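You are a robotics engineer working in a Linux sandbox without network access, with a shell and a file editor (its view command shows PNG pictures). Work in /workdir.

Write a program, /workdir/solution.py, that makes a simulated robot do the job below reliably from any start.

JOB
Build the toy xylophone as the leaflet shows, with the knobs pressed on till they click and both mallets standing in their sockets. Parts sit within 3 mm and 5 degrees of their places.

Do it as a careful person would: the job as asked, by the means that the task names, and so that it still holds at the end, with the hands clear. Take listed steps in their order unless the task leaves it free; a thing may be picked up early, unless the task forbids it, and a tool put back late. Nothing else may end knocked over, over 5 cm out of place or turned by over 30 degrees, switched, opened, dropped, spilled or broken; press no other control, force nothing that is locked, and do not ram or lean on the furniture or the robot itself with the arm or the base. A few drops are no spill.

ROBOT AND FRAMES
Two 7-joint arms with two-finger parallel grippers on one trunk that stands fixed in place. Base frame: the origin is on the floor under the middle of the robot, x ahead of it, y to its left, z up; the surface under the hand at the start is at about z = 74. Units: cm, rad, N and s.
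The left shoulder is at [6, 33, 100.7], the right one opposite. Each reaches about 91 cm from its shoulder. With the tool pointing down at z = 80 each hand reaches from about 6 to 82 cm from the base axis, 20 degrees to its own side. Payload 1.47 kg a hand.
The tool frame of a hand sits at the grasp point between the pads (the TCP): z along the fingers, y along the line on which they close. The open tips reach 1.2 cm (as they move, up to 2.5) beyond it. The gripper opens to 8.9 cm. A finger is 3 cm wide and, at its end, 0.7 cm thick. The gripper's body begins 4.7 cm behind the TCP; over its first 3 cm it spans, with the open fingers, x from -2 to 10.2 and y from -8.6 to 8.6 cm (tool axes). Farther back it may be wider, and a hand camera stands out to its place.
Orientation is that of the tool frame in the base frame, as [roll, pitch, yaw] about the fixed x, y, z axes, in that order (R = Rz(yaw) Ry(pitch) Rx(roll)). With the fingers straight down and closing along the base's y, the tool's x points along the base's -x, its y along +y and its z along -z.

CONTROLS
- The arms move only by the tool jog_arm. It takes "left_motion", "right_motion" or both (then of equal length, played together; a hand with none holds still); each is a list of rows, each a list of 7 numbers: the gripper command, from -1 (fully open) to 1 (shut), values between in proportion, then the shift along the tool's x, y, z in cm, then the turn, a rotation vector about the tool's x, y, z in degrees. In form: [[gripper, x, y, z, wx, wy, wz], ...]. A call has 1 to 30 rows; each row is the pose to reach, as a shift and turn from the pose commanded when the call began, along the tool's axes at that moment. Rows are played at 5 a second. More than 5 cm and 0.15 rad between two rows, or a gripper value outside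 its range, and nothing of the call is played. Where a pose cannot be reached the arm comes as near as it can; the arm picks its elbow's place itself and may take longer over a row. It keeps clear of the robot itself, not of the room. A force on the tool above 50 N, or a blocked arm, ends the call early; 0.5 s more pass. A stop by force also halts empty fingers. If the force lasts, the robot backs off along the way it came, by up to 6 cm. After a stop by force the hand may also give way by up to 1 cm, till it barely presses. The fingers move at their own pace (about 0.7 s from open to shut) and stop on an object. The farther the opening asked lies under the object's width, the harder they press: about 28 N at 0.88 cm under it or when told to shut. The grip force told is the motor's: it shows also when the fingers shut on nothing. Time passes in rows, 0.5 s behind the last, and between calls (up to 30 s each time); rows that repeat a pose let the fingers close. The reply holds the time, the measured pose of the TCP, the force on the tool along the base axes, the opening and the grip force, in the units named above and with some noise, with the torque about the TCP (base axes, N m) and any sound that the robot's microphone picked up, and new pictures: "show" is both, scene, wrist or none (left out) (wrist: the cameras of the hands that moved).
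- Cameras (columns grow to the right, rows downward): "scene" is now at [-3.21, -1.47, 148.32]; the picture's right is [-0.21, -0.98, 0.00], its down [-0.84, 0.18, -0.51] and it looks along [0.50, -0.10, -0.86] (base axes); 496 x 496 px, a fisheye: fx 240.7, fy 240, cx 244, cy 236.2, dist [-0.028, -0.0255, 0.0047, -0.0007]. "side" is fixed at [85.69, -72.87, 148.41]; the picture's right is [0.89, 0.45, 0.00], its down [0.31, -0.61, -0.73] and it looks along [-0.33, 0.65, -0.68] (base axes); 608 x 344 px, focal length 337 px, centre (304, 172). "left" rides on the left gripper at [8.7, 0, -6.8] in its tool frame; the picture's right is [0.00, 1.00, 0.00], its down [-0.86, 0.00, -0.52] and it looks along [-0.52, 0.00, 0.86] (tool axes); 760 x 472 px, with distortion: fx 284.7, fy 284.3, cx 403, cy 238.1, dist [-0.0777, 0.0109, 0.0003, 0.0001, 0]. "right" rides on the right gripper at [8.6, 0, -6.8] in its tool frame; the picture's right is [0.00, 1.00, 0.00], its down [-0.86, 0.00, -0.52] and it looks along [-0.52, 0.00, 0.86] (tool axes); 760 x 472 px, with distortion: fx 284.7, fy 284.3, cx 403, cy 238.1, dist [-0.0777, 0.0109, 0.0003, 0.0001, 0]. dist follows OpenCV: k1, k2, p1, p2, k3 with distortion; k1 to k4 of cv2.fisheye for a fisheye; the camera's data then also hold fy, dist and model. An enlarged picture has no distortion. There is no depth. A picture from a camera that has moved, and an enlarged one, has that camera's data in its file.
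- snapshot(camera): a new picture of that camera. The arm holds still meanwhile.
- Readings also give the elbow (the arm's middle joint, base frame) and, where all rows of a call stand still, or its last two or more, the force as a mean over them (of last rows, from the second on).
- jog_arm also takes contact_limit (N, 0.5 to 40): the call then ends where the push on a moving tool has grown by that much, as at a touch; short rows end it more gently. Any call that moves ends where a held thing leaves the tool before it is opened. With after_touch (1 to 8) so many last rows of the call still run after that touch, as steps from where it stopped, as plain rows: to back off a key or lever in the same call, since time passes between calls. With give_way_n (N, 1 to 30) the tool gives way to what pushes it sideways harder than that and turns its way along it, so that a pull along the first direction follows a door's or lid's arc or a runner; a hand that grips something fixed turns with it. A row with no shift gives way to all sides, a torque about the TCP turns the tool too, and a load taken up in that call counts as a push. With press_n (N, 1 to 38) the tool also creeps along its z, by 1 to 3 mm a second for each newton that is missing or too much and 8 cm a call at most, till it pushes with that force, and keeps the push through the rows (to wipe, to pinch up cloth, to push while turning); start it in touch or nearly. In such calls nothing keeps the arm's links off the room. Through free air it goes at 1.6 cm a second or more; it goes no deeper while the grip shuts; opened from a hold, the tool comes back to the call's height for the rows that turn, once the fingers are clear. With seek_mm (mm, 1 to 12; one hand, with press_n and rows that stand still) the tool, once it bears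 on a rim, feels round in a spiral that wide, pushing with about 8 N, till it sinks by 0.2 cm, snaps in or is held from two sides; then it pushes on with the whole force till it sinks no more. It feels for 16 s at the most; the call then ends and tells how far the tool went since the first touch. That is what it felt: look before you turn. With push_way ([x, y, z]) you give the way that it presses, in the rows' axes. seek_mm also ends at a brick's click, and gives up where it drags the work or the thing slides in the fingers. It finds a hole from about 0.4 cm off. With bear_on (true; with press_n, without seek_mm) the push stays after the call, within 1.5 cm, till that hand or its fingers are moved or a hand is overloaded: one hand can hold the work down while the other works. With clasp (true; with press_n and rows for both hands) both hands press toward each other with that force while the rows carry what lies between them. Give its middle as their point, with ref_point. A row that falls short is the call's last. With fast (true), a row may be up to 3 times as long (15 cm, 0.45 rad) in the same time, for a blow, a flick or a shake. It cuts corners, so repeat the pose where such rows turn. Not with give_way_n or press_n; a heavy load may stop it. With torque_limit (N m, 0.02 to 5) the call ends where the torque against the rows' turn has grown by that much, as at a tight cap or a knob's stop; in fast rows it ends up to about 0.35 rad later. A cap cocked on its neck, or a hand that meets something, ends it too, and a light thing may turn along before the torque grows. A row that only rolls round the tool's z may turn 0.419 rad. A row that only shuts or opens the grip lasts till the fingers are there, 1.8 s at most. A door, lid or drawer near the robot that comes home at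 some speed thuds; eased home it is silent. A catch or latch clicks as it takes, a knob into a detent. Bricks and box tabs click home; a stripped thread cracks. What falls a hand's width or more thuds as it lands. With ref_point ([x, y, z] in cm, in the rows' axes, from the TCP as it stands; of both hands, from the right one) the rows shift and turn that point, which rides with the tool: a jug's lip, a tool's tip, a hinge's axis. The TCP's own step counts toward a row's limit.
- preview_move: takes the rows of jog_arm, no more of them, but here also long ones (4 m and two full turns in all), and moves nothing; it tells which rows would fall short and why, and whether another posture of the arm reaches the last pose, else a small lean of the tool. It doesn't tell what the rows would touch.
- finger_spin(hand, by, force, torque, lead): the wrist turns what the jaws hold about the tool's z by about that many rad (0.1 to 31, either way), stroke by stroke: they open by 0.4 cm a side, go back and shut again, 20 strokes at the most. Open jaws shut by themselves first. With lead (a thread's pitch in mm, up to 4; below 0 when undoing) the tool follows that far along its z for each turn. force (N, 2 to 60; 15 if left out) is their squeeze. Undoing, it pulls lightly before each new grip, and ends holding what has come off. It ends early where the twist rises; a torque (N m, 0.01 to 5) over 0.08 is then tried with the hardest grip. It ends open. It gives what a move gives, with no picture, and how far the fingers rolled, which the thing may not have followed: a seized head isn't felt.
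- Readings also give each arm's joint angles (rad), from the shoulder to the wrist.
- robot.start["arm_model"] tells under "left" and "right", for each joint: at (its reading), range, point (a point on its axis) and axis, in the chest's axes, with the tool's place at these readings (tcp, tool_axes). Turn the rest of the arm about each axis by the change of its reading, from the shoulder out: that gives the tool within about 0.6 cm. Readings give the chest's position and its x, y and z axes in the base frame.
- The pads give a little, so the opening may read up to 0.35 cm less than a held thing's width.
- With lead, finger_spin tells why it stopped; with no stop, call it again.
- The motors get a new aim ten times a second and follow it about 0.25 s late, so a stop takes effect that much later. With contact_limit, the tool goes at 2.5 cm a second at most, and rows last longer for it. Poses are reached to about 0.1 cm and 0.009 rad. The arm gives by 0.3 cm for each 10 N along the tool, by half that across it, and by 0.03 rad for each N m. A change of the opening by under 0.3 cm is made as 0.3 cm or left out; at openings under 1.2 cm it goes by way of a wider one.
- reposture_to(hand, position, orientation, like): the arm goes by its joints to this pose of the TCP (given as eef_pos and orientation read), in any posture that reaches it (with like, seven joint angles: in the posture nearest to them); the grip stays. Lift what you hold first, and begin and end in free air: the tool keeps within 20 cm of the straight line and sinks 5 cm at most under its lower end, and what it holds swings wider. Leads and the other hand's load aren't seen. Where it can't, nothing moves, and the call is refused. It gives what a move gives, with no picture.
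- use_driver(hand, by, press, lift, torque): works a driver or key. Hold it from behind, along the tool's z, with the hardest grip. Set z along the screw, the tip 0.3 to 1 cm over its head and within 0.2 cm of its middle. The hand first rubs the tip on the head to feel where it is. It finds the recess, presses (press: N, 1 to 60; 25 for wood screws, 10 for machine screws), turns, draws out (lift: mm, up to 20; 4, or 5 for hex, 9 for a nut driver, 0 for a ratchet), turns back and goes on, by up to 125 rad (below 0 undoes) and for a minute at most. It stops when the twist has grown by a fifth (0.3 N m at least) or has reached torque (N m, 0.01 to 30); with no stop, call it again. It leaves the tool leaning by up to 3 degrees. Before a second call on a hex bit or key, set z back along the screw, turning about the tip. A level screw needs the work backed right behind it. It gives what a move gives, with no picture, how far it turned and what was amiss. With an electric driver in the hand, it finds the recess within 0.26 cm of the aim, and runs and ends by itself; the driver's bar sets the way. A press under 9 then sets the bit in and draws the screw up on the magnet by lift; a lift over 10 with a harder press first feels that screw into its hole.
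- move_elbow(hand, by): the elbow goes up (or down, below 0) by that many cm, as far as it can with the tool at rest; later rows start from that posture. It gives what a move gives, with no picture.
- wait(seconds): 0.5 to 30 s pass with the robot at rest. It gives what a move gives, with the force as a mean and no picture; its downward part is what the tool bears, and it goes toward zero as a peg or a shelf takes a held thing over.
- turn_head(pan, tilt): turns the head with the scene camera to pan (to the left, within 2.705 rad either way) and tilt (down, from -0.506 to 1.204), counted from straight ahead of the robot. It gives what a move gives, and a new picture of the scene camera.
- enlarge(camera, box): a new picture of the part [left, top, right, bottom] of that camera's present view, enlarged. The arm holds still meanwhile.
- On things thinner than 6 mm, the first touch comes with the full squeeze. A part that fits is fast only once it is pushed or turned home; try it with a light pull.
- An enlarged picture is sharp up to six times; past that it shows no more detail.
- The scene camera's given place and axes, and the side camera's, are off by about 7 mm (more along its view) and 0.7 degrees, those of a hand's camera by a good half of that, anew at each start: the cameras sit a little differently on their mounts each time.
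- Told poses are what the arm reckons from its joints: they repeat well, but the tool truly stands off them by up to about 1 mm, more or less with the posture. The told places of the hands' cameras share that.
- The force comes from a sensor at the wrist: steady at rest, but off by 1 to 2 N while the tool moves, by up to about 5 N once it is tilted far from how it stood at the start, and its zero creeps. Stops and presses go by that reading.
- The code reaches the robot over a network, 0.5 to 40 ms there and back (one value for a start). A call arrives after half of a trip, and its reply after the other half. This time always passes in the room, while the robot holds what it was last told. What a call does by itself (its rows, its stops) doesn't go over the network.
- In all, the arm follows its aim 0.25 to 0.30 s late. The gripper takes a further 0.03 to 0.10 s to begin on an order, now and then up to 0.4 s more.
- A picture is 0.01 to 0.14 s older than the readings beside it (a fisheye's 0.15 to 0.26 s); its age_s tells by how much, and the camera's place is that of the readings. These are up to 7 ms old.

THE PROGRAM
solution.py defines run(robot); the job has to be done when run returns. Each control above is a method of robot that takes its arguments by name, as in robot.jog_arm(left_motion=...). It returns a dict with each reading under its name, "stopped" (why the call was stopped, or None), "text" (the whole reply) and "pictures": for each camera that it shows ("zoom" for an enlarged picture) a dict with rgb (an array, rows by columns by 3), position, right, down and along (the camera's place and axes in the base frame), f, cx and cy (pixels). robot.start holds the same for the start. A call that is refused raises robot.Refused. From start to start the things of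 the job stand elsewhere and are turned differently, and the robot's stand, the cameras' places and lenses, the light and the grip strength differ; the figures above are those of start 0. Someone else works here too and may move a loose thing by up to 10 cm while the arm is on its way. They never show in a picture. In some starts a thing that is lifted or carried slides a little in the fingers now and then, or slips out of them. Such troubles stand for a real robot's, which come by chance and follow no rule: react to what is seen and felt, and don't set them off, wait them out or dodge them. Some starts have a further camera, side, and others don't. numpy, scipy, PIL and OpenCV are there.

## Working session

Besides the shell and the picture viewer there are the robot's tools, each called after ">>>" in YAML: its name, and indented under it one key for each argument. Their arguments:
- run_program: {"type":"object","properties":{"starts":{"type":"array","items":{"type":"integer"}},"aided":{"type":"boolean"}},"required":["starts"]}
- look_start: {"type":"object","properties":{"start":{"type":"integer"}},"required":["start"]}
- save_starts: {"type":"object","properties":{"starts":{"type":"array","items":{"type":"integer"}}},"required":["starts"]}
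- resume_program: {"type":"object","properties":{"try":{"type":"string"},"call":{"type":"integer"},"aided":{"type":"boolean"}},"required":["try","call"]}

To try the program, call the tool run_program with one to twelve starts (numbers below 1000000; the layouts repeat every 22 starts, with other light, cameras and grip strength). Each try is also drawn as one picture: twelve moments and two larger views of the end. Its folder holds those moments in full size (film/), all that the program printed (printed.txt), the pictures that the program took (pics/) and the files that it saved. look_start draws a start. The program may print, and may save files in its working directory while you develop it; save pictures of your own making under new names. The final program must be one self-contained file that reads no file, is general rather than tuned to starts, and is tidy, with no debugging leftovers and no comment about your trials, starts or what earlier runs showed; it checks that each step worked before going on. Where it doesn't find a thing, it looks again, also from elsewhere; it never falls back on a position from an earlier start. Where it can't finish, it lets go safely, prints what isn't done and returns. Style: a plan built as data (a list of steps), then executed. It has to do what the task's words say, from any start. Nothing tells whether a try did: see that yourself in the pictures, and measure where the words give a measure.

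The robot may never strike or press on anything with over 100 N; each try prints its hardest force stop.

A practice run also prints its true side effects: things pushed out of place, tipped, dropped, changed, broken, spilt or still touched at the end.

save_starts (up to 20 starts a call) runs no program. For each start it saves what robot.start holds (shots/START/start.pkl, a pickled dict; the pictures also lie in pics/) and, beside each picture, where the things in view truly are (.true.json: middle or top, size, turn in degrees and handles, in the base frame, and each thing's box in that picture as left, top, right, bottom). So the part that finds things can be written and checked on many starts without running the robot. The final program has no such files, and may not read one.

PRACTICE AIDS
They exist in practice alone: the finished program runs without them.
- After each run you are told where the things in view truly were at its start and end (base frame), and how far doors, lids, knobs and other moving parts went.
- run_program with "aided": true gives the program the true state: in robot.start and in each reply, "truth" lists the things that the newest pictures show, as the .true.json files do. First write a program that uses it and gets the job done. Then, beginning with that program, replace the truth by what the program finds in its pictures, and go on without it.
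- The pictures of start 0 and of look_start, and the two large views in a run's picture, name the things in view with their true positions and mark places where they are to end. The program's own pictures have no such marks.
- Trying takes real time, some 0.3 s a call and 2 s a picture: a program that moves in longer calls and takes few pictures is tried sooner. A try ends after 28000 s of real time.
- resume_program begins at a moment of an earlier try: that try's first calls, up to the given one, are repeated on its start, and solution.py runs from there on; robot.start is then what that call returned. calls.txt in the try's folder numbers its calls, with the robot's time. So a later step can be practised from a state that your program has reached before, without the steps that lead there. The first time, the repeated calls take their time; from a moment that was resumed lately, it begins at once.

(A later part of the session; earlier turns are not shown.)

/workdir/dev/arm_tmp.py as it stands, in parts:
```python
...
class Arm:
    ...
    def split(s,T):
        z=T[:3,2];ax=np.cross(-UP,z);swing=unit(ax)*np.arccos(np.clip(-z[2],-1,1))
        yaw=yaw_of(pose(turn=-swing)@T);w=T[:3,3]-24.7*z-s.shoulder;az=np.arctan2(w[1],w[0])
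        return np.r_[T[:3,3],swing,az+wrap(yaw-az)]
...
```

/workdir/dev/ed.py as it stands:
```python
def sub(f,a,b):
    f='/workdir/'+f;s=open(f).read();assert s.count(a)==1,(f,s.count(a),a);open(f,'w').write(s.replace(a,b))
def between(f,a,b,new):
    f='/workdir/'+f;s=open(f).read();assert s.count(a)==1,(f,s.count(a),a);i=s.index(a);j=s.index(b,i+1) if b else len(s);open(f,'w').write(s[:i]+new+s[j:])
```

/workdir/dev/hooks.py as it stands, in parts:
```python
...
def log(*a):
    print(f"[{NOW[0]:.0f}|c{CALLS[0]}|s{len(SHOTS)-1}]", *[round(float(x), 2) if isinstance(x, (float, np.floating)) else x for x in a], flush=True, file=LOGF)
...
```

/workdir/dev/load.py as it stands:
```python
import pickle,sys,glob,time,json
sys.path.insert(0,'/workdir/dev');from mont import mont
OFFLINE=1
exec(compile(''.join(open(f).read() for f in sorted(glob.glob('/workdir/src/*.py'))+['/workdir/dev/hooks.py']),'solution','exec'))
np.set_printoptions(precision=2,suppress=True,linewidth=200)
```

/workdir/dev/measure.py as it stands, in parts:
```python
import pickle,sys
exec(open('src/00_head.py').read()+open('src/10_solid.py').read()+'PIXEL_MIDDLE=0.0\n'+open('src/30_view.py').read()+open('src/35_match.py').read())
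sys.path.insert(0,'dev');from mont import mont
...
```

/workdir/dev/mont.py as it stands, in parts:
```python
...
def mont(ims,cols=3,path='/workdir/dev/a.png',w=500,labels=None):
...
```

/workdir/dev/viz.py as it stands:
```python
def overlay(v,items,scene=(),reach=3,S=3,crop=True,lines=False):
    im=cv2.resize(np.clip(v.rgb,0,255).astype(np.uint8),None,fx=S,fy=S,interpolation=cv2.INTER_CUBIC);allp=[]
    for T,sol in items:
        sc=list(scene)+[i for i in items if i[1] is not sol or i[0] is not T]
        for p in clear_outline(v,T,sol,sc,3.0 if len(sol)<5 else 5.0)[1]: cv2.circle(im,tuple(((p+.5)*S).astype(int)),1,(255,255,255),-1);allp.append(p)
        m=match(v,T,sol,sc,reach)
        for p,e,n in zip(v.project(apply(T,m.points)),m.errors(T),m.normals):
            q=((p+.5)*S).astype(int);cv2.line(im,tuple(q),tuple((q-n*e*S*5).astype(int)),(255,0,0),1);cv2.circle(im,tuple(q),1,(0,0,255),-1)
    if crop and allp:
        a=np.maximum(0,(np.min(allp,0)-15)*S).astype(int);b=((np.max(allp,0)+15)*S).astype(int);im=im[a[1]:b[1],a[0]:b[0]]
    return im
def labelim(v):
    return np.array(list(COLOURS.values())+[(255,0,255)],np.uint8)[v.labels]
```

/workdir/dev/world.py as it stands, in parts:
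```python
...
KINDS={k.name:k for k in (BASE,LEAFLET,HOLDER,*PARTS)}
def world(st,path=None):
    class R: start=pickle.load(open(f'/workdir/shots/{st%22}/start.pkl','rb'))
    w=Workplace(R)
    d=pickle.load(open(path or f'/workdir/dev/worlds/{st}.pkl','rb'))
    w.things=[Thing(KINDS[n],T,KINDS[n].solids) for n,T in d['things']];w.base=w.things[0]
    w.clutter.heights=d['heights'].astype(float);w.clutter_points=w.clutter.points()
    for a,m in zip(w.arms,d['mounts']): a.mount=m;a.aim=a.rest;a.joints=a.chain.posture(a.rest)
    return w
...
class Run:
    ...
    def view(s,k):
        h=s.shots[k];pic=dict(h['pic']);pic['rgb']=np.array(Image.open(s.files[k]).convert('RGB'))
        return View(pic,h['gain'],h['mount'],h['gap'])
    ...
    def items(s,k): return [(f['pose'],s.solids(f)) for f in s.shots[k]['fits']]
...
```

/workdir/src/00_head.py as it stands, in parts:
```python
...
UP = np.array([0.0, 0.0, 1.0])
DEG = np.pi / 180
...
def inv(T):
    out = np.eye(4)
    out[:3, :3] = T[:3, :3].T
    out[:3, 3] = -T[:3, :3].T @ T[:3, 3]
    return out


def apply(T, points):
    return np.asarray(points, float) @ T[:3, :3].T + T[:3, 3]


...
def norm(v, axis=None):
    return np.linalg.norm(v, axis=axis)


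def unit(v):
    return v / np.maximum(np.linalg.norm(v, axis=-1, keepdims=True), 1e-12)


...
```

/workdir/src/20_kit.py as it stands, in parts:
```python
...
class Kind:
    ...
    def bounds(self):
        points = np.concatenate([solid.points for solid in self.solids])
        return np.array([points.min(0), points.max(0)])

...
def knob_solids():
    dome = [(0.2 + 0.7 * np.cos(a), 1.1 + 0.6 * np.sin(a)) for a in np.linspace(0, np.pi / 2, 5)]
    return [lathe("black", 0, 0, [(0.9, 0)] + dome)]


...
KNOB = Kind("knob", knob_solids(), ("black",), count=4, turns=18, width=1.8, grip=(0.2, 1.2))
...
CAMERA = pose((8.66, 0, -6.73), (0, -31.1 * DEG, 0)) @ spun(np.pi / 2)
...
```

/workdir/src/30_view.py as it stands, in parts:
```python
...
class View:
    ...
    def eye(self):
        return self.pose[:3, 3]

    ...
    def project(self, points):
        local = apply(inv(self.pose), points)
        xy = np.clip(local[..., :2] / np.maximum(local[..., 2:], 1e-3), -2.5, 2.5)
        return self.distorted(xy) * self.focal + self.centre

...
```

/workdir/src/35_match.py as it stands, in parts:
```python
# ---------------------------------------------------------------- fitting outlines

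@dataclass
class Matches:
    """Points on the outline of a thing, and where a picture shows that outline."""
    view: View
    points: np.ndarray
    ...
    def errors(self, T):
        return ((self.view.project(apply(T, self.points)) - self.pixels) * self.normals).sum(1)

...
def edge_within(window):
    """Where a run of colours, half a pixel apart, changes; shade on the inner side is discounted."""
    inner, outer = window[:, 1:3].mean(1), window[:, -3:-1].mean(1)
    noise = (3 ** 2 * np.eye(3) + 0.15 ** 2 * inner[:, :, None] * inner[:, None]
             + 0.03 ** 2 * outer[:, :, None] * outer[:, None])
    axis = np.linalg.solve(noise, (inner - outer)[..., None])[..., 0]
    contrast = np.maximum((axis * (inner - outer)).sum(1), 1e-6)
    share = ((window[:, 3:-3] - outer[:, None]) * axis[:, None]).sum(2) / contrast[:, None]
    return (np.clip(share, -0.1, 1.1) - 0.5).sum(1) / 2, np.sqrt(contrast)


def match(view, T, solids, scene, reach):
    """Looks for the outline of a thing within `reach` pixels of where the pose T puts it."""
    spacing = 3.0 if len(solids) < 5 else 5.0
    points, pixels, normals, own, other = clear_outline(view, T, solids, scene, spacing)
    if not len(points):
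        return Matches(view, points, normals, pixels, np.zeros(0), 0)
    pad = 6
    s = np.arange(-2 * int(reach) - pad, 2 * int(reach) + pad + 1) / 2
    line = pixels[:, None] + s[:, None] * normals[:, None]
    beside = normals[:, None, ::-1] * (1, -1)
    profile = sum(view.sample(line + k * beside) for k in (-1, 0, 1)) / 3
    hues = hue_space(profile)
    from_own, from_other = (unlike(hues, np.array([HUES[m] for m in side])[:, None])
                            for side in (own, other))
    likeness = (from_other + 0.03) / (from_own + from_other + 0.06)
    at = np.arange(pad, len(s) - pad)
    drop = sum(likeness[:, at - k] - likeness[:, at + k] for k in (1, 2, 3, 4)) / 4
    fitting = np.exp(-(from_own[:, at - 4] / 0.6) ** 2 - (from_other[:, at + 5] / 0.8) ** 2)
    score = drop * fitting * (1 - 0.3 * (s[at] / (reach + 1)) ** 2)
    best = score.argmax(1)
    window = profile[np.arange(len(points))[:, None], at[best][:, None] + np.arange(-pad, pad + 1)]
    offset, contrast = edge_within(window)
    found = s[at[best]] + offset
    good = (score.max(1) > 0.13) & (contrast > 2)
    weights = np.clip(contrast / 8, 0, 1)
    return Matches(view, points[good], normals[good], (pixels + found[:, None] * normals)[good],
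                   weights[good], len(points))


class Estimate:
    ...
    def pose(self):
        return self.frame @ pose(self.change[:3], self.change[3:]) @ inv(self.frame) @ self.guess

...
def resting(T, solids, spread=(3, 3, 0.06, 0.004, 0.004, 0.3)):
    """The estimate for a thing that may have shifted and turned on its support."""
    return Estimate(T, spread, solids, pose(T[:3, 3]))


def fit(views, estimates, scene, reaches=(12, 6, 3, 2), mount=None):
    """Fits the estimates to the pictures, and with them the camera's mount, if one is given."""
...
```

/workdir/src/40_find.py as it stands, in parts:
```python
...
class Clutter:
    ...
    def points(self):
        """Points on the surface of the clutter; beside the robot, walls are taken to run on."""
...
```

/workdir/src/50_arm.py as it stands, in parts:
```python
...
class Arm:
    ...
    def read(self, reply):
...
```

View /workdir/dev/a.png

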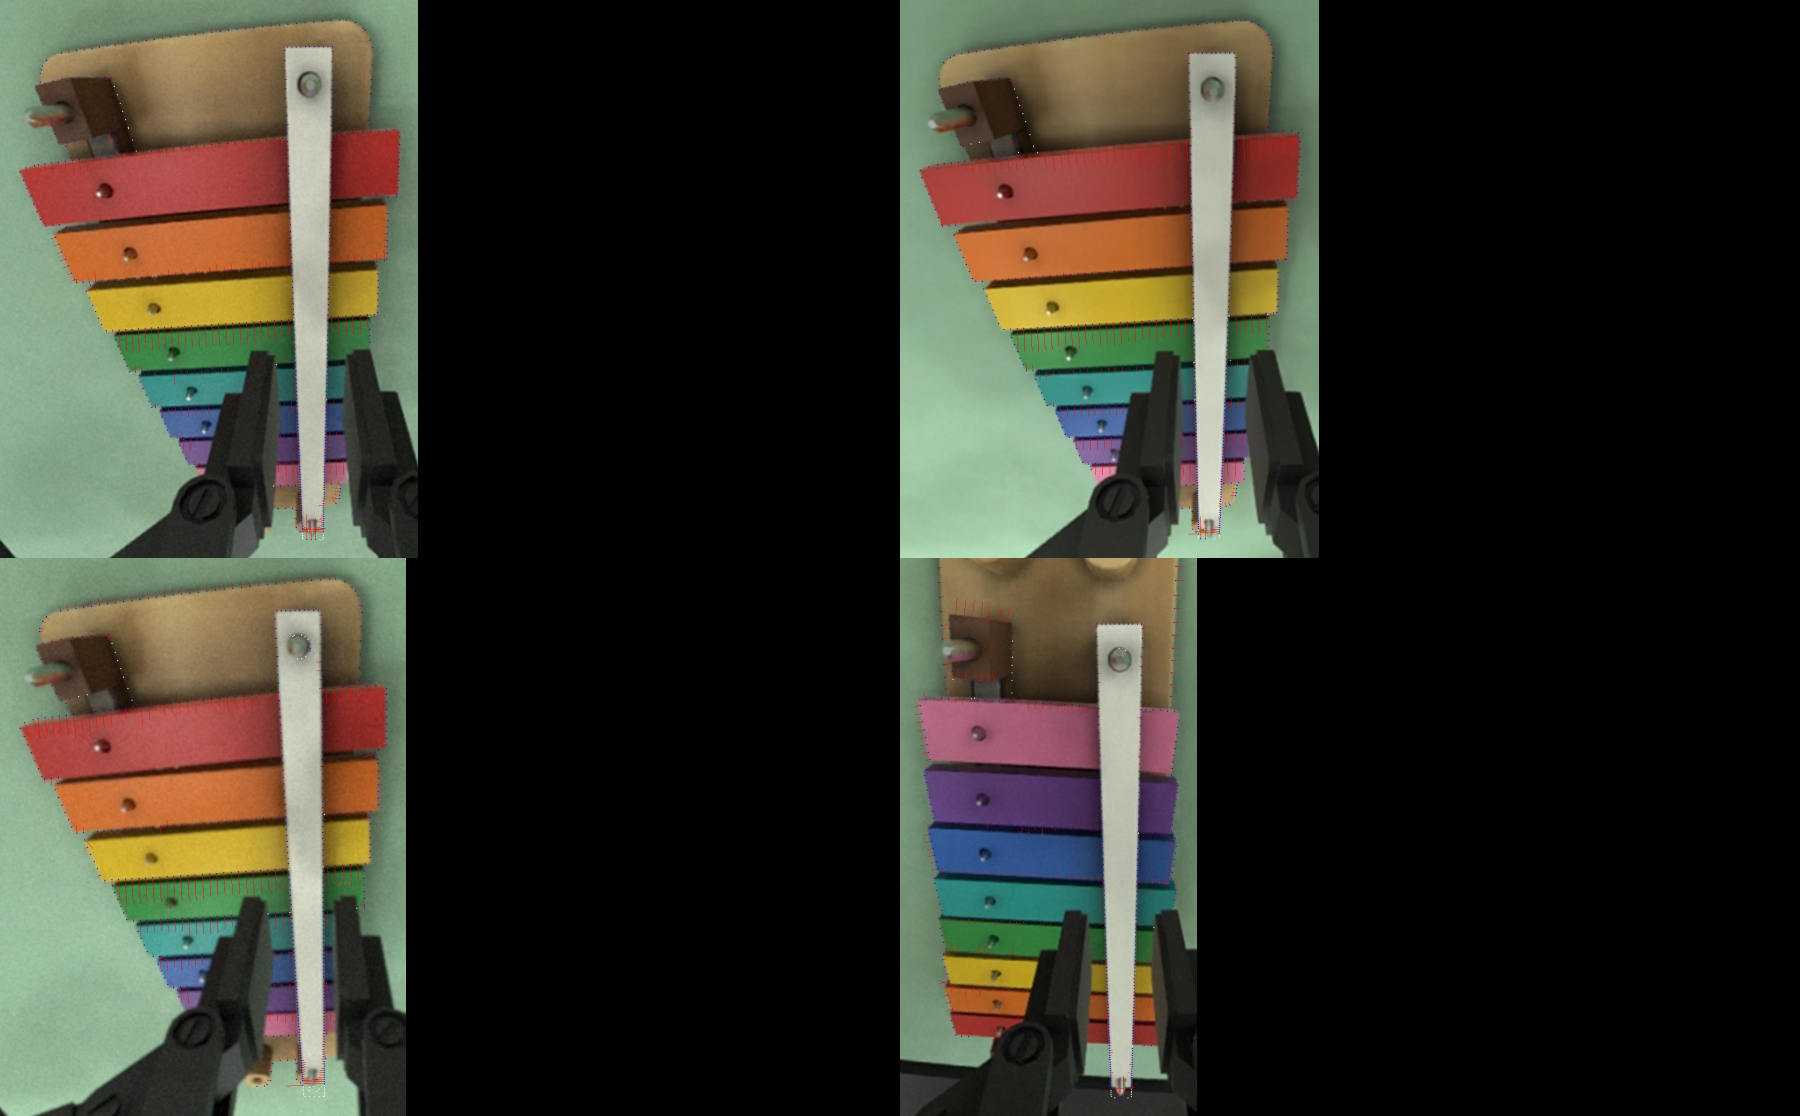

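```bash
cd /workdir && cat dev/tswell.py; cat > /tmp/t.py <<'E'
exec(open('/workdir/dev/world.py').read())
import matplotlib
E
python3 /tmp/t.py 2>&1 | tail -1; cat > /tmp/t.py <<'E'
exec(open('/workdir/dev/world.py').read())
for r,k in (('013_start1',85),('013_start2',73),('013_start17',72),('013_start21',72)):
    R=Run(r);v=R.view(k);f=R.shots[k]['fits'][0]
    raw=np.array(Image.open(R.files[k]).convert('RGB')).astype(int)
    T=f['pose'].copy();T[2,3]=78.5
    e=apply(inv(T),v.eye)
    for x in (np.sign(e[0])*9.9,):
        p=v.project(apply(T,[(x,-.7,1),(x,.7,1)]));print(r,p.round(1).tolist())
        row=int(round(p[0,1]));a,b=sorted(p[:,0])
        for c in (a,b):
            print('  ',int(c)-5,raw[row-1:row+2,int(c)-5:int(c)+7].mean(0).round().astype(int).T.tolist())
E
python3 /tmp/t.py
```

```text
exec(open('/workdir/dev/world.py').read())
rows={}
for path in sys.argv[1:]:
    r=Run(path);first=True
    for k,h in enumerate(r.shots):
        if k<16 or len(h['fits'])!=1: continue
        f=h['fits'][0];kind=KINDS[f['name']];v=r.view(k);held=abs(f['spread'][0]-1.5)>.01
        e=resting(f['guess'],kind.solids,(1,1,.001,.001,.001,.1));fit([v],[e],[],(12,6,3,2))
        m=match(v,e.pose,kind.solids,[],2);err=-m.errors(e.pose);W=apply(e.pose,m.points);d=norm(W-v.eye,1)
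        side=(abs(abs(m.points[:,1])-kind.bounds[1,1])<.01) if kind.turns==2 else np.ones(len(err),bool)
        side&=abs(err)<2.5
        if side.sum()<8: continue
        a,b=side&(m.normals[:,0]>0),side&(m.normals[:,0]<0)
        if kind.turns>2: a,b=side&(m.normals[:,1]>0),side&(m.normals[:,1]<0)
        if min(a.sum(),b.sum())<3: continue
        rows.setdefault((f['name'] if 'bar' not in f['name'] else 'bar',held),[]).append(((np.median(err[a])+np.median(err[b]))/2,np.median(d[side])))
for k,x in sorted(rows.items()): x=np.array(x);print(k,'dist',x[:,1].mean().round(1),'px',x[:,0].round(2),'mean cm',(x[:,0]*x[:,1]/284).mean().round(3))
ModuleNotFoundError: No module named 'matplotlib'
013_start1 [[416.8, 144.6], [385.2, 144.8]]
   380 [[89, 85, 81, 71, 84, 130, 163, 165, 163, 160, 163, 164], [36, 33, 33, 30, 54, 114, 160, 169, 166, 164, 166, 167], [38, 34, 35, 32, 55, 113, 157, 165, 164, 160, 163, 166]]
   411 [[160, 159, 158, 159, 160, 151, 113, 72, 63, 71, 72, 75], [163, 162, 161, 162, 162, 146, 97, 39, 18, 20, 19, 22], [160, 160, 158, 158, 159, 144, 96, 38, 19, 20, 18, 21]]
013_start2 [[426.7, 157.8], [396.4, 158.0]]
   391 [[97, 94, 91, 85, 74, 103, 168, 184, 182, 181, 180, 180], [35, 34, 33, 31, 28, 74, 153, 177, 178, 177, 176, 176], [32, 31, 29, 27, 24, 67, 143, 165, 164, 163, 162, 161]]
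   421 [[176, 176, 176, 176, 179, 176, 140, 90, 68, 75, 80, 83], [173, 172, 172, 172, 175, 168, 124, 60, 24, 22, 24, 25], [159, 157, 158, 159, 161, 155, 113, 53, 20, 19, 21, 22]]
013_start17 [[402.5, 154.9], [373.7, 155.2]]
   368 [[103, 97, 91, 99, 124, 155, 173, 177, 179, 181, 178, 180], [45, 42, 42, 61, 101, 145, 170, 177, 179, 181, 179, 179], [46, 43, 43, 60, 101, 146, 170, 178, 179, 182, 178, 180]]
   397 [[174, 171, 175, 171, 156, 122, 82, 66, 69, 75, 78, 82], [175, 172, 175, 171, 151, 108, 53, 26, 20, 22, 21, 24], [173, 170, 173, 170, 150, 106, 54, 26, 21, 22, 22, 24]]
013_start21 [[417.5, 149.8], [387.1, 149.9]]
   382 [[112, 110, 103, 93, 103, 156, 194, 198, 197, 197, 199, 198], [57, 57, 53, 48, 67, 135, 182, 191, 191, 191, 192, 192], [74, 73, 68, 60, 74, 132, 173, 179, 178, 178, 179, 179]]
   412 [[207, 206, 205, 207, 211, 201, 163, 129, 131, 138, 139, 142], [201, 201, 200, 200, 199, 181, 129, 78, 69, 71, 72, 74], [188, 188, 186, 187, 189, 177, 133, 92, 90, 93, 94, 96]]
```

```bash
cd /workdir && cat > /tmp/sw.py <<'E'
exec(open('/workdir/dev/world.py').read())
_ew=edge_within
G=[1.0]
def edge_within(window):
    g=G[0]
    top=np.maximum(window.max((1,2),keepdims=True),30)
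    off,_=_ew(top/g*(window/top)**g)
    return off,_ew(window)[1]
rows={}
for path in sys.argv[1:]:
    r=Run(path)
    for k,h in enumerate(r.shots):
        if k<16 or len(h['fits'])!=1: continue
        f=h['fits'][0];kind=KINDS[f['name']];v=r.view(k)
        if abs(f['spread'][0]-1.5)>.01 or f['share']<.6: continue
        for g in (1.0,1.6,2.2):
            G[0]=g
            e=resting(f['pose'],kind.solids,(1,1,.001,.001,.001,.1));fit([v],[e],[],(6,3,2))
            m=match(v,e.pose,kind.solids,[],2);err=-m.errors(e.pose);W=apply(e.pose,m.points);d=norm(W-v.eye,1)
            side=(abs(abs(m.points[:,1])-kind.bounds[1,1])<.01) if kind.turns==2 else np.ones(len(err),bool)
            side&=abs(err)<2.5
            if side.sum()<8: continue
            a,b=side&(m.normals[:,0]>0),side&(m.normals[:,0]<0)
            if min(a.sum(),b.sum())<3: continue
            rows.setdefault((f['name'],g),[]).append(((np.median(err[a])+np.median(err[b]))/2,np.median(d[side]),e.share))
for k,x in sorted(rows.items()): x=np.array(x);print(k,len(x),'dist',x[:,1].mean().round(1),'px',x[:,0].mean().round(2),'sd',x[:,0].std().round(2),'share',x[:,2].mean().round(3))
E
time python3 /tmp/sw.py 013_start{0,1,2,6,9,10,16,17,19,21}
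```

```text
('blue bar', 1.0) 13 dist 17.2 px 0.16 sd 0.13 share 0.888
('blue bar', 1.6) 13 dist 17.2 px 0.16 sd 0.13 share 0.892
('blue bar', 2.2) 13 dist 17.2 px 0.12 sd 0.13 share 0.893
('green bar', 1.0) 11 dist 17.7 px 0.27 sd 0.04 share 0.891
('green bar', 1.6) 11 dist 17.7 px 0.31 sd 0.03 share 0.894
('green bar', 2.2) 11 dist 17.7 px 0.29 sd 0.04 share 0.895
('keeper strip', 1.0) 38 dist 19.3 px 0.02 sd 0.27 share 0.795
('keeper strip', 1.6) 38 dist 19.3 px -0.23 sd 0.27 share 0.789
('keeper strip', 2.2) 38 dist 19.4 px -0.36 sd 0.26 share 0.782
('knob', 1.0) 20 dist 17.4 px -0.3 sd 0.12 share 0.857
('knob', 1.6) 20 dist 17.4 px -0.17 sd 0.11 share 0.866
('knob', 2.2) 20 dist 17.4 px -0.08 sd 0.11 share 0.868
('mallet', 1.0) 4 dist 16.6 px -0.3 sd 0.05 share 0.533
('mallet', 1.6) 4 dist 16.6 px -0.25 sd 0.08 share 0.537
('mallet', 2.2) 4 dist 16.6 px -0.13 sd 0.07 share 0.542
('orange bar', 1.0) 12 dist 17.1 px 0.52 sd 0.11 share 0.877
('orange bar', 1.6) 12 dist 17.1 px 0.5 sd 0.11 share 0.877
('orange bar', 2.2) 12 dist 17.1 px 0.37 sd 0.08 share 0.877
('pink bar', 1.0) 12 dist 17.5 px 0.46 sd 0.15 share 0.864
('pink bar', 1.6) 12 dist 17.5 px 0.29 sd 0.14 share 0.868
('pink bar', 2.2) 12 dist 17.5 px 0.11 sd 0.15 share 0.871
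('purple bar', 1.0) 10 dist 17.0 px 0.14 sd 0.09 share 0.862
('purple bar', 1.6) 10 dist 17.0 px 0.14 sd 0.07 share 0.877
('purple bar', 2.2) 10 dist 17.0 px 0.12 sd 0.05 share 0.872
('rail', 1.0) 22 dist 16.8 px 0.25 sd 0.09 share 0.947
('rail', 1.6) 22 dist 16.8 px 0.34 sd 0.08 share 0.949
('rail', 2.2) 22 dist 16.8 px 0.41 sd 0.09 share 0.947
('red bar', 1.0) 11 dist 17.0 px 0.21 sd 0.02 share 0.9
('red bar', 1.6) 11 dist 17.0 px 0.24 sd 0.02 share 0.905
('red bar', 2.2) 11 dist 17.0 px 0.24 sd 0.03 share 0.904
('teal bar', 1.0) 13 dist 17.7 px 0.22 sd 0.12 share 0.872
('teal bar', 1.6) 13 dist 17.7 px 0.27 sd 0.12 share 0.875
('teal bar', 2.2) 13 dist 17.7 px 0.26 sd 0.13 share 0.875
('yellow bar', 1.0) 11 dist 17.3 px 0.45 sd 0.06 share 0.88
('yellow bar', 1.6) 11 dist 17.3 px 0.38 sd 0.06 share 0.881
('yellow bar', 2.2) 11 dist 17.2 px 0.15 sd 0.05 share 0.878
real	0m13.485s
user	0m13.430s
sys	0m0.163s
```

```bash
cd /workdir && cat > /tmp/t.py <<'E'
exec(open('/workdir/dev/world.py').read())
ims=[]
R=Run('013_start0')
for k in (101,111,116):
    v=R.view(k);f=R.shots[k]['fits'][0]
    ims.append(overlay(v,[(f['guess'],KNOB.solids)],S=6))
v=R.view(100);ims.append(overlay(v,R.items(100),S=6))
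v=R.view(103);ims.append(overlay(v,R.items(103)[:1],S=6))
v=R.view(104);ims.append(overlay(v,R.items(104)[:1],S=6))
mont(ims,3,w=600)
t=R.shots[101]['truth'];t=t['things'] if isinstance(t,dict) else t
print([x for x in t if 'knob' in x['name']])
E
python3 /tmp/t.py; grep -h -A12 "MOVE knob" runs/013_start{1,10,19}/log.txt | grep -E "MOVE|press|snap|touch|seated|TROUB|!" | cut -c1-150 | head -80
```

```text
[{'name': 'black knob', 'centre': [60.0, 18.0, 80.9], 'size': [1.8, 1.8, 1.7], 'yaw': 140.0, 'tilt': 0, 'foot_top_z': [80.0, 81.7]}]
[700|c372|s111] MOVE knob l c3 p0 o0 66,25 >51,12
[724|c386|s115]  touch at 0.56
[726|c387|s115]  press 10 0.47 [-0.3  2.4  2.7] 1.76
[729|c388|s115]   ! left  ['heard: snap'] [ 0.5  1.  -0.4]
[729|c388|s115]  press 20 -0.18 [ 0.5  1.  -0.4] 1.76
[733|c389|s115]  press 30 -0.29 [-10.2   5.5  22.3] 1.72
[742|c395|s116] MOVE knob l c3 p0 o0 62,42 >43,10
[767|c409|s120]  touch at 0.69
[768|c410|s120]  press 10 0.69 [0.2 0.  0.8] 1.76
[771|c411|s120]  press 20 0.46 [-0.2  0.1  1.9] 1.72
[776|c412|s120]  press 30 -0.09 [-1.4  2.9  3.5] 1.72
[779|c413|s120]  press 40 -0.21 [-11.6  11.5  31. ] 1.72
[788|c418|s121] MOVE knob l c3 p0 o0 66,43 >53,-14
[814|c432|s125]  touch at 0.49
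[816|c433|s125]  press 10 0.52 [0.3 0.7 1.3] 1.76
[820|c434|s125]  press 20 -0.11 [0.2 0.6 1.2] 1.76
[824|c435|s125]  press 30 -0.13 [-7.7  8.  20.5] 1.76
[824|c436|s125]  press 40 -0.13 [-7.8  7.7 20.6] 1.76
[834|c441|s126] MOVE knob l c5 p20 o-0 84,28 >48,-15
[859|c455|s130]  touch at 0.11
[861|c456|s130]  press 10 0.12 [ 0.1 -0.3  2. ] 1.76
[865|c457|s130]   ! left  ['heard: snap'] [ 0.2 -0.4  1.1]
[865|c457|s130]  press 20 -0.03 [ 0.2 -0.4  1.1] 1.76
[869|c458|s130]  press 30 -0.08 [-7.5  7.2 23.3] 1.72
[953|c478|s147] MOVE knob l c3 p0 o0 68,46 >59,17
[978|c492|s151]  touch at 0.69
[980|c493|s151]  press 10 0.69 [-0.4 -0.3 -0.2] 1.76
[984|c494|s151]  press 20 0.45 [-0.2 -0.3  0.2] 1.72
[988|c495|s151]  press 30 -0.07 [-15.    3.3  25.3] 1.72
[989|c496|s151]  press 40 -0.07 [-14.8   3.2  25.2] 1.72
[997|c500|s152] MOVE knob l c3 p0 o0 51,48 >62,9
[1021|c514|s156]  touch at 0.72
[1024|c515|s156]  press 10 0.72 [-0.3 -0.4  0. ] 1.76
[1028|c516|s156]  press 20 0.48 [-0.4 -0.2  0.1] 1.72
[1032|c517|s156]  press 30 -0.05 [-16.3   4.6  24.8] 1.72
[1033|c518|s156]  press 40 -0.05 [-15.8   4.6  24.5] 1.72
[1042|c523|s157] MOVE knob l c3 p0 o0 56,49 >36,5
[1067|c537|s161]  touch at 0.65
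[1068|c538|s161]  press 10 0.65 [-0.5 -0.5  0.2] 1.76
[1071|c539|s161]  press 20 0.36 [-0.5 -0.4 -0.2] 1.76
[1076|c540|s161]  press 30 -0.45 [-2.7  8.9 21.7] 1.76
[1077|c541|s161]  press 40 -0.45 [-2.6  8.9 21.6] 1.76
[1128|c568|s172] MOVE knob l c4 p10 o-0 74,50 >36,5
[1159|c582|s176]  touch at 1.6
[1227|c623|s190] MOVE knob l c4 p10 o-0 75,50 >36,5
[1248|c632|s192]   ! left stopped in row 12 (left hand): the held thing left the tool; the commanded pose is now the measured one ['heard: thud'] [-0.
[1248|c632|s192] TROUBLE the left arm was stopped: stopped in row 12 (left hand): the held thing left the tool; the commanded pose is now the measured
[1294|c656|s202] MOVE knob l c3 p0 o0 51,24 >36,5
[1303|c659|s203] TROUBLE the knob is not where it was
[1350|c682|s213] MOVE knob l c3 p0 o0 51,24 >36,5
[1359|c685|s214] TROUBLE the knob is not where it was
[762|c406|s126] MOVE knob l c3 p0 o0 49,33 >47,6
[789|c420|s130]  touch at 0.63
[791|c421|s130]  press 10 0.61 [ 0.   0.5 -0.1] 1.75
[795|c422|s130]   ! left  ['heard: snap'] [1.4 2.9 0.8]
[795|c422|s130]  press 20 -0.23 [1.4 2.9 0.8] 1.75
[798|c423|s130]  press 30 -0.32 [-7.3  9.6 24.2] 1.75
[809|c429|s131] MOVE knob l c3 p0 o0 68,38 >52,4
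[834|c443|s135]  touch at 0.65
[836|c444|s135]  press 10 0.65 [0.1 0.4 0.5] 1.72
[840|c445|s135]  press 20 0.54 [-0.1 -0.2  0.1] 1.72
[845|c446|s135]  press 30 -0.19 [-7.5  9.3 24. ] 1.72
[845|c447|s135]  press 40 -0.21 [-7.1  9.2 23.3] 1.72
[856|c452|s136] MOVE knob l c3 p0 o0 72,39 >41,-19
[882|c466|s140]  touch at 0.69
[885|c467|s140]  press 10 0.69 [-0.3  0.3  0.8] 1.75
[889|c468|s140]  press 20 -0.24 [-0.1  0.8  1.2] 1.75
[892|c469|s140]  press 30 -0.28 [-3.4  6.6 18.2] 1.75
[893|c470|s140]  press 40 -0.29 [-3.   5.6 17.6] 1.75
[946|c497|s151] MOVE knob r c3 p0 o0 33,-39 >41,-19
[974|c513|s156]  touch at 0.91
[1041|c553|s170] MOVE knob r c3 p0 o0 34,-39 >41,-19
[1069|c567|s174]  touch at 0.93
[1137|c607|s188] MOVE knob r c3 p0 o0 34,-40 >41,-19
[1165|c621|s192]  touch at 0.96
[1244|c663|s207] MOVE knob l c3 p10 o-0 41,-19 >33,-15
[1271|c677|s211]  touch at 0.83
[1273|c678|s211]  press 10 0.83 [-0.3  0.5  0.6] 1.82
[1279|c679|s211]  press 20 -0.3 [-0.2  0.   0.9] 1.82
[1282|c680|s211]  press 30 -0.44 [-6.5  7.7 19.8] 1.82
```

View /workdir/dev/a.png

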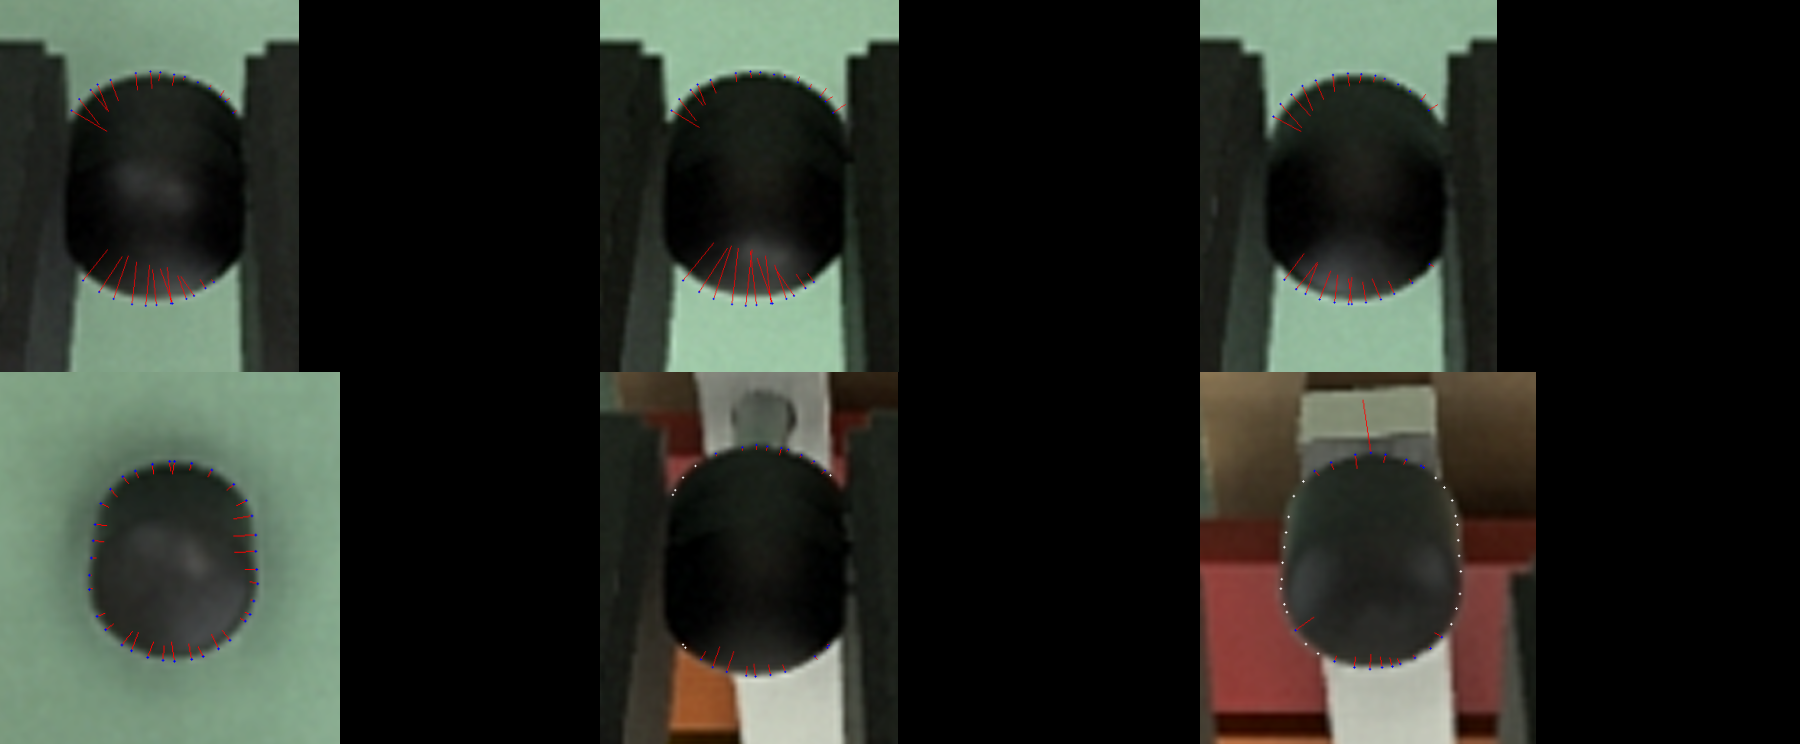

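```bash
cd /workdir && ls runs/013_start1 | head -20; cat > /tmp/t.py <<'E'
exec(open('/workdir/dev/world.py').read())
for r in ('013_start0','013_start1','013_start10','013_start19'):
    R=Run(r);last=None;print(r)
    for k,h in enumerate(R.shots):
        t=h['truth'];t=t['things'] if isinstance(t,dict) else t or []
        for x in t:
            if 'knob' in x['name'] and x['centre'][1]>-45:
                s=(x['centre'],x['tilt'],x.get('foot_top_z'))
                if s!=last and k>95: print('  ',k,x['name'],s)
                last=s
t=R.shots[130]['truth'];print(type(t), t.keys() if isinstance(t,dict) else [x['name'] for x in t])
E
python3 /tmp/t.py | cut -c1-200 | head -120
```

```text
calls.txt
film
film.png
log.pkl
log.txt
pics
printed.txt
solution.py
013_start0
   101 black knob ([60.0, 18.0, 80.9], 0, [80.0, 81.7])
   102 black knob ([57.0, 7.3, 84.7], 2, [83.8, 85.6])
   103 black knob ([56.9, 7.3, 82.3], 2, [81.4, 83.2])
   104 black knob ([56.8, 7.2, 80.6], 0, [79.7, 81.4])
   109 black knob ([56.9, 7.2, 80.6], 0, [79.7, 81.4])
   114 black knob ([57.0, 7.2, 80.6], 0, [79.7, 81.4])
   120 black knob ([34.2, -4.7, 80.4], 0, [79.6, 81.3])
   122 black knob ([57.0, 7.2, 80.6], 0, [79.7, 81.4])
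013_start1
   123 black knob ([66.0, 42.8, 80.9], 0, [80.0, 81.7])
   124 black knob ([53.4, -14.0, 84.6], 4, [83.7, 85.5])
   125 black knob ([53.3, -14.1, 82.4], 4, [81.4, 83.3])
   126 black knob ([53.3, -13.9, 80.6], 0, [79.7, 81.4])
   131 black knob ([53.3, -14.0, 80.6], 0, [79.7, 81.4])
013_start10
   151 black knob ([58.9, 17.0, 82.3], 4, [81.4, 83.2])
   152 black knob ([58.6, 16.8, 80.6], 0, [79.7, 81.4])
   153 black knob ([51.2, 48.0, 74.8], 0, [74.0, 75.7])
   154 black knob ([51.4, 47.9, 80.8], 0, [80.0, 81.7])
   155 black knob ([62.5, 9.0, 84.6], 5, [83.7, 85.6])
   156 black knob ([62.4, 9.0, 82.3], 5, [81.4, 83.3])
   157 black knob ([62.2, 8.8, 80.6], 0, [79.7, 81.4])
   158 black knob ([74.4, 50.5, 74.8], 0, [74.0, 75.7])
   160 black knob ([36.2, 5.0, 84.8], 4, [83.9, 85.7])
   161 black knob ([36.4, 5.3, 82.5], 4, [81.6, 83.4])
   162 black knob ([37.1, 5.3, 80.4], 90, [79.4, 81.5])
   163 black knob ([58.7, 16.8, 80.6], 0, [79.7, 81.4])
   164 black knob ([62.2, 8.8, 80.6], 0, [79.7, 81.4])
013_start19
   106 black knob ([48.7, 33.2, 74.8], 0, [74.0, 75.7])
   107 black knob ([67.7, 38.5, 74.8], 0, [74.0, 75.7])
   127 black knob ([48.7, 33.2, 74.8], 0, [74.0, 75.7])
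   128 black knob ([48.7, 33.2, 80.8], 0, [80.0, 81.7])
   129 black knob ([67.7, 38.5, 74.8], 0, [74.0, 75.7])
   133 black knob ([67.7, 38.4, 80.8], 0, [80.0, 81.7])
   134 black knob ([51.8, 3.7, 84.6], 0, [83.8, 85.5])
   135 black knob ([51.8, 3.8, 82.4], 0, [81.5, 83.2])
   136 black knob ([51.9, 4.0, 80.6], 0, [79.7, 81.4])
   137 black knob ([71.7, 39.2, 74.8], 0, [74.0, 75.7])
   138 black knob ([71.7, 39.2, 80.8], 0, [80.0, 81.7])
   139 black knob ([51.9, 4.0, 80.6], 0, [79.7, 81.4])
   197 black knob ([51.9, 3.9, 80.6], 0, [79.7, 81.4])
   200 black knob ([41.7, -18.4, 80.4], 167, [79.3, 81.5])
   202 black knob ([51.9, 3.9, 80.6], 0, [79.7, 81.4])
   209 black knob ([52.0, 3.9, 80.6], 0, [79.7, 81.4])
<class 'list'> ['xylophone base', 'brown rail', 'brown rail', 'red bar', 'orange bar', 'yellow bar', 'green bar', 'teal bar', 'blue bar', 'purple bar', 'pink bar', 'white keeper strip', 'white keeper 
```

```bash
cd /workdir
python3 - <<'E'
import sys;sys.path.insert(0,'/workdir/dev')
from ed import *
between('src/35_match.py','def edge_within(window):','def match(','''def edge_within(window):
    """Where a run of colours, half a pixel apart, changes, and how clearly.

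    The lens blurs light, not pixel values; shade on the inner side is discounted."""
    brightest = np.maximum(window.max((1, 2), keepdims=True), 30)
    light = brightest / GAMMA * (window / brightest) ** GAMMA
    inner, outer = light[:, 1:3].mean(1), light[:, -3:-1].mean(1)
    noise = (2 ** 2 * np.eye(3) + 0.25 ** 2 * inner[:, :, None] * inner[:, None]
             + 0.05 ** 2 * outer[:, :, None] * outer[:, None])
    axis = np.linalg.solve(noise, (inner - outer)[..., None])[..., 0]
    contrast = np.maximum((axis * (inner - outer)).sum(1), 1e-6)
    share = ((light[:, 3:-3] - outer[:, None]) * axis[:, None]).sum(2) / contrast[:, None]
    return (np.clip(share, -0.1, 1.1) - 0.5).sum(1) / 2, np.sqrt(contrast)


''')
sub('src/35_match.py','''# ---------------------------------------------------------------- fitting outlines

''','''# ---------------------------------------------------------------- fitting outlines

GAMMA = 2.2


''')
E
cat > dev/tbias.py <<'E'
exec(open('/workdir/dev/world.py').read())
rows={}
for path in sys.argv[1:]:
    r=Run(path)
    for k,h in enumerate(r.shots):
        if k<16 or len(h['fits'])!=1: continue
        f=h['fits'][0];kind=KINDS[f['name']];v=r.view(k)
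        if abs(f['spread'][0]-1.5)>.01 or f['share']<.6: continue
        e=resting(f['pose'],kind.solids,(1,1,.001,.001,.001,.1));fit([v],[e],[],(6,3,2))
        m=match(v,e.pose,kind.solids,[],2);err=-m.errors(e.pose);W=apply(e.pose,m.points);d=norm(W-v.eye,1)
        side=(abs(abs(m.points[:,1])-kind.bounds[1,1])<.01) if kind.turns==2 else np.ones(len(err),bool)
        side&=abs(err)<2.5
        a,b=side&(m.normals[:,0]>0),side&(m.normals[:,0]<0)
        if min(a.sum(),b.sum())<3: continue
        rows.setdefault(f['name'],[]).append(((np.median(err[a])+np.median(err[b]))/2,np.median(m.weights),e.share))
for k,x in sorted(rows.items()): x=np.array(x);print(k,len(x),'w',x[:,1].mean().round(1),'px',x[:,0].mean().round(2),'sd',x[:,0].std().round(2),'share',x[:,2].mean().round(3))
E
python3 dev/tbias.py 013_start{0,1,2,6,9,10,16,17,19,21}
cat > /tmp/t.py <<'E'
exec(open('/workdir/dev/world.py').read())
out={0:[],1:[]}
for path in ('013_start0','013_start1','013_start10','013_start19'):
    r=Run(path);prev=None
    for k,h in enumerate(r.shots):
        fs=h['fits']
        if k>90 and fs and fs[0]['name']=='knob' and len(fs)<=2:
            f=fs[0];held=abs(f['spread'][0]-.5)<.01 and len(fs)==2 and fs[1]['name']=='knob';table=abs(f['spread'][0]-1.5)<.01
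            if not (held or table) or (table and f['share']<.7): continue
            v=r.view(k);T=f['guess'] if held else f['pose']
            e=resting(T,KNOB.solids,(.001,.3,.001,.001,.001,.001) if held else (1,1,.001,.001,.001,.001));e.frame=T;fit([v],[e],[],(3,2))
            m=match(v,e.pose,KNOB.solids,[],3);err=-m.errors(e.pose)*norm(apply(e.pose,m.points)-v.eye,1)/284
            out[int(held)]+=list(zip(m.points[:,2],err))
for held,x in out.items():
    x=np.array(x);print('held',held)
    for a,b in ((-.1,.01),(.01,.5),(.5,1.09),(1.09,1.2),(1.2,1.35),(1.35,1.5),(1.5,1.6),(1.6,1.68),(1.68,1.8)):
        s=(x[:,0]>=a)&(x[:,0]<b)
        if s.sum(): print('  ',a,b,s.sum(),np.median(x[s,1]).round(3),x[s,1].std().round(3))
E
python3 /tmp/t.py
```

```text
blue bar 13 w 1.0 px 0.17 sd 0.13 share 0.892
green bar 11 w 1.0 px 0.36 sd 0.04 share 0.894
keeper strip 38 w 0.6 px -0.42 sd 0.37 share 0.752
knob 20 w 1.0 px -0.09 sd 0.1 share 0.869
mallet 4 w 0.9 px -0.23 sd 0.16 share 0.524
orange bar 12 w 1.0 px 0.51 sd 0.1 share 0.877
pink bar 12 w 1.0 px 0.24 sd 0.14 share 0.87
purple bar 10 w 1.0 px 0.17 sd 0.06 share 0.885
rail 22 w 0.9 px 0.38 sd 0.07 share 0.949
red bar 11 w 1.0 px 0.29 sd 0.02 share 0.904
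teal bar 13 w 1.0 px 0.39 sd 0.12 share 0.875
yellow bar 11 w 1.0 px 0.37 sd 0.07 share 0.881
held 0
   -0.1 0.01 277 -0.008 0.021
   0.01 0.5 45 -0.028 0.017
   0.5 1.09 67 -0.002 0.018
   1.09 1.2 63 0.006 0.02
   1.2 1.35 239 -0.007 0.017
held 1
   -0.1 0.01 266 -0.006 0.056
   0.01 0.5 1 -0.064 0.0
   1.2 1.35 51 -0.012 0.053
   1.35 1.5 25 -0.039 0.068
   1.5 1.6 157 -0.067 0.064
```

```bash
cd /workdir && python3 - <<'E'
import sys;sys.path.insert(0,'/workdir/dev')
from ed import *
sub('src/35_match.py','(2 ** 2 * np.eye(3) + 0.25 ** 2 *','(2 ** 2 * np.eye(3) + 0.15 ** 2 *')
sub('src/35_match.py','0.05 ** 2 * outer','0.03 ** 2 * outer')
sub('src/20_kit.py','dome = [(0.2 + 0.7 * np.cos(a), 1.1 + 0.6 * np.sin(a)) for a in np.linspace(0, np.pi / 2, 5)]','dome = [(0.9 * np.cos(a), 1.08 + 0.62 * np.sin(a)) for a in np.linspace(0, 1.45, 7)]')
E
python3 dev/tbias.py 013_start{0,1,2,6,9,10,16,17,19,21} | tr '\n' ';'; echo
cat > dev/slides.py <<'E'
exec(open('/workdir/dev/world.py').read())
import re
for f in sorted(glob.glob(f'/workdir/runs/{sys.argv[1]}_start*/log.txt')):
    R=Run(f.split('/')[3]);mv='';seq=[];out=[];n=0
    def flush():
        if len(seq)>1:
            a=np.array(seq);d=a-a[0]
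            if np.abs(d[:,:3]).max()>float(sys.argv[2]) or np.abs(a[:,3]).max()>1.6: out.append(mv+' '+' '.join(f'({s[0]:.2f},{s[2]:.2f},t{t:.0f})' for s,t in zip(d,a[:,3])))
    for l in open(f):
        if 'MOVE' in l: flush();seq=[];n+=1;w=l.split('MOVE')[1].split();name=w[0];mv=l.split(']')[0].split('|')[2]+' '+' '.join(w[:7]);ref=None
        if ' held ' in l and 'loose' in l or ' at pick' in l:
            h=R.shots[int(l.split(']')[0].split('|s')[1])];p=h['pic'];T=pose(p['position']);T[:3,:3]=np.array([p[k] for k in ('right','down','along')]).T;T=T@inv(CAMERA)
            c=[t for t in h['truth'] or [] if name in t['name'] and 'holder' not in t['name']]
            if not c or ' at pick' in l: continue
            t=min(c,key=lambda t:norm(t['centre']-T[:3,3]))
            if norm(t['centre']-T[:3,3])>10: continue
            if ref is None: ref=T.copy();up=inv(T)[:3,:3]@UP
            loc=apply(inv(T),t['centre']);x=unit(np.cross((0,1,0),up));x*=np.sign(x[0])
            seq.append([loc@x,loc[1],loc@up,abs(t['tilt']-np.arccos(min(1,(T[:3,:3]@up)[2]))/DEG)])
    flush();print(f.split('/')[3],n,len(out));[print('    ',o[:200]) for o in out[:9]]
E
python3 dev/slides.py 013 0.17
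```

```text
blue bar 13 w 1.0 px 0.15 sd 0.13 share 0.893;green bar 11 w 1.0 px 0.33 sd 0.04 share 0.896;keeper strip 38 w 0.8 px -0.38 sd 0.3 share 0.78;knob 20 w 1.0 px 0.01 sd 0.08 share 0.873;mallet 4 w 1.0 px -0.17 sd 0.11 share 0.542;orange bar 12 w 1.0 px 0.45 sd 0.1 share 0.877;pink bar 12 w 1.0 px 0.17 sd 0.17 share 0.871;purple bar 10 w 1.0 px 0.15 sd 0.06 share 0.885;rail 22 w 1.0 px 0.4 sd 0.08 share 0.947;red bar 11 w 1.0 px 0.27 sd 0.02 share 0.904;teal bar 13 w 1.0 px 0.33 sd 0.12 share 0.875;yellow bar 11 w 1.0 px 0.25 sd 0.04 share 0.878;
013_start0 20 3
     s41 orange bar r c6 p0 o-0 56,-36 (0.00,0.00,t1) (0.18,-0.03,t0) (0.26,0.01,t0)
     s83 pink bar r c6 p0 o-0 49,-31 (0.00,0.00,t0) (0.10,-0.04,t0) (0.17,0.00,t0)
     s119 mallet r c1 p0 o-0 67,-39 >33,-10 (0.00,0.00,t0) (-0.19,0.03,t1) (-0.12,-0.04,t0)
013_start1 21 1
     s126 knob l c5 p20 o-0 84,28 >48,-15 (0.00,0.00,t1) (-0.03,2.18,t1)
013_start10 26 5
     s35 yellow bar l c6 p0 o-0 54,28 (0.00,0.00,t0) (-0.10,-0.03,t0) (-0.05,-0.01,t0)
     s51 green bar l c7 p20 o-2 81,33 (0.00,0.00,t0) (-0.14,0.02,t1) (-0.07,0.04,t1)
     s86 pink bar l c6 p0 o-0 46,-16 (0.00,0.00,t1) (-0.04,-0.38,t1) (-0.03,-0.32,t1)
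     s91 keeper strip l c2 p0 o4 74,25 (0.00,0.00,t0) (0.04,-0.28,t2) (0.10,-0.32,t2)
     s157 knob l c3 p0 o0 56,49 >36,5 (0.00,0.00,t4) (-0.01,-0.01,t3)
013_start14 9 1
     s31 orange bar r c6 p0 o-0 41,-33 (0.00,0.00,t1) (-0.06,0.02,t0) (-0.10,0.04,t1)
013_start16 17 1
     s119 keeper strip r c3 p0 o4 75,-19 (0.00,0.00,t0) (0.05,0.10,t0) (0.01,0.09,t0)
013_start17 15 3
     s47 teal bar r c6 p10 o-0 47,-46 (0.00,0.00,t0) (-0.01,-0.39,t1) (-0.07,-0.33,t0)
     s57 purple bar l c6 p0 o-0 60,33 (0.00,0.00,t0) (0.03,-0.28,t0) (0.11,-0.34,t0)
     s62 pink bar r c9 p20 o-0 80,-39 (0.00,0.00,t0) (-0.05,-0.19,t1) (-0.06,-0.12,t0)
013_start19 22 2
     s120 keeper strip l c4 p0 o4 75,13 (0.00,0.00,t0) (-0.21,0.02,t0) (-0.27,-0.10,t0) (-0.27,-0.07,t0)
     s131 knob l c3 p0 o0 68,38 >52,4 (0.00,0.00,t0) (-0.22,-0.02,t0) (-0.20,0.01,t0)
013_start2 16 0
013_start21 12 3
     s15 rail r c4 p0 o4 68,-25 >42,-8 (0.00,0.00,t0) (0.02,0.03,t0) (-0.04,0.04,t1)
     s30 orange bar r c6 p0 o-0 51,-41 (0.00,0.00,t0) (0.14,0.09,t0) (0.17,0.02,t0)
     s52 blue bar l c6 p10 o-2 35,-30 (0.00,0.00,t0) (-0.10,-0.19,t3) (-0.06,-0.19,t3)
013_start6 14 1
     s51 teal bar r c6 p10 o-0 40,-39 (0.00,0.00,t1) (0.03,-0.28,t1) (-0.02,-0.24,t1)
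013_start7 9 0
013_start9 16 1
     s79 keeper strip l c3 p0 o4 73,13 (0.00,0.00,t1) (0.03,-0.30,t3) (0.09,-0.34,t2)
```

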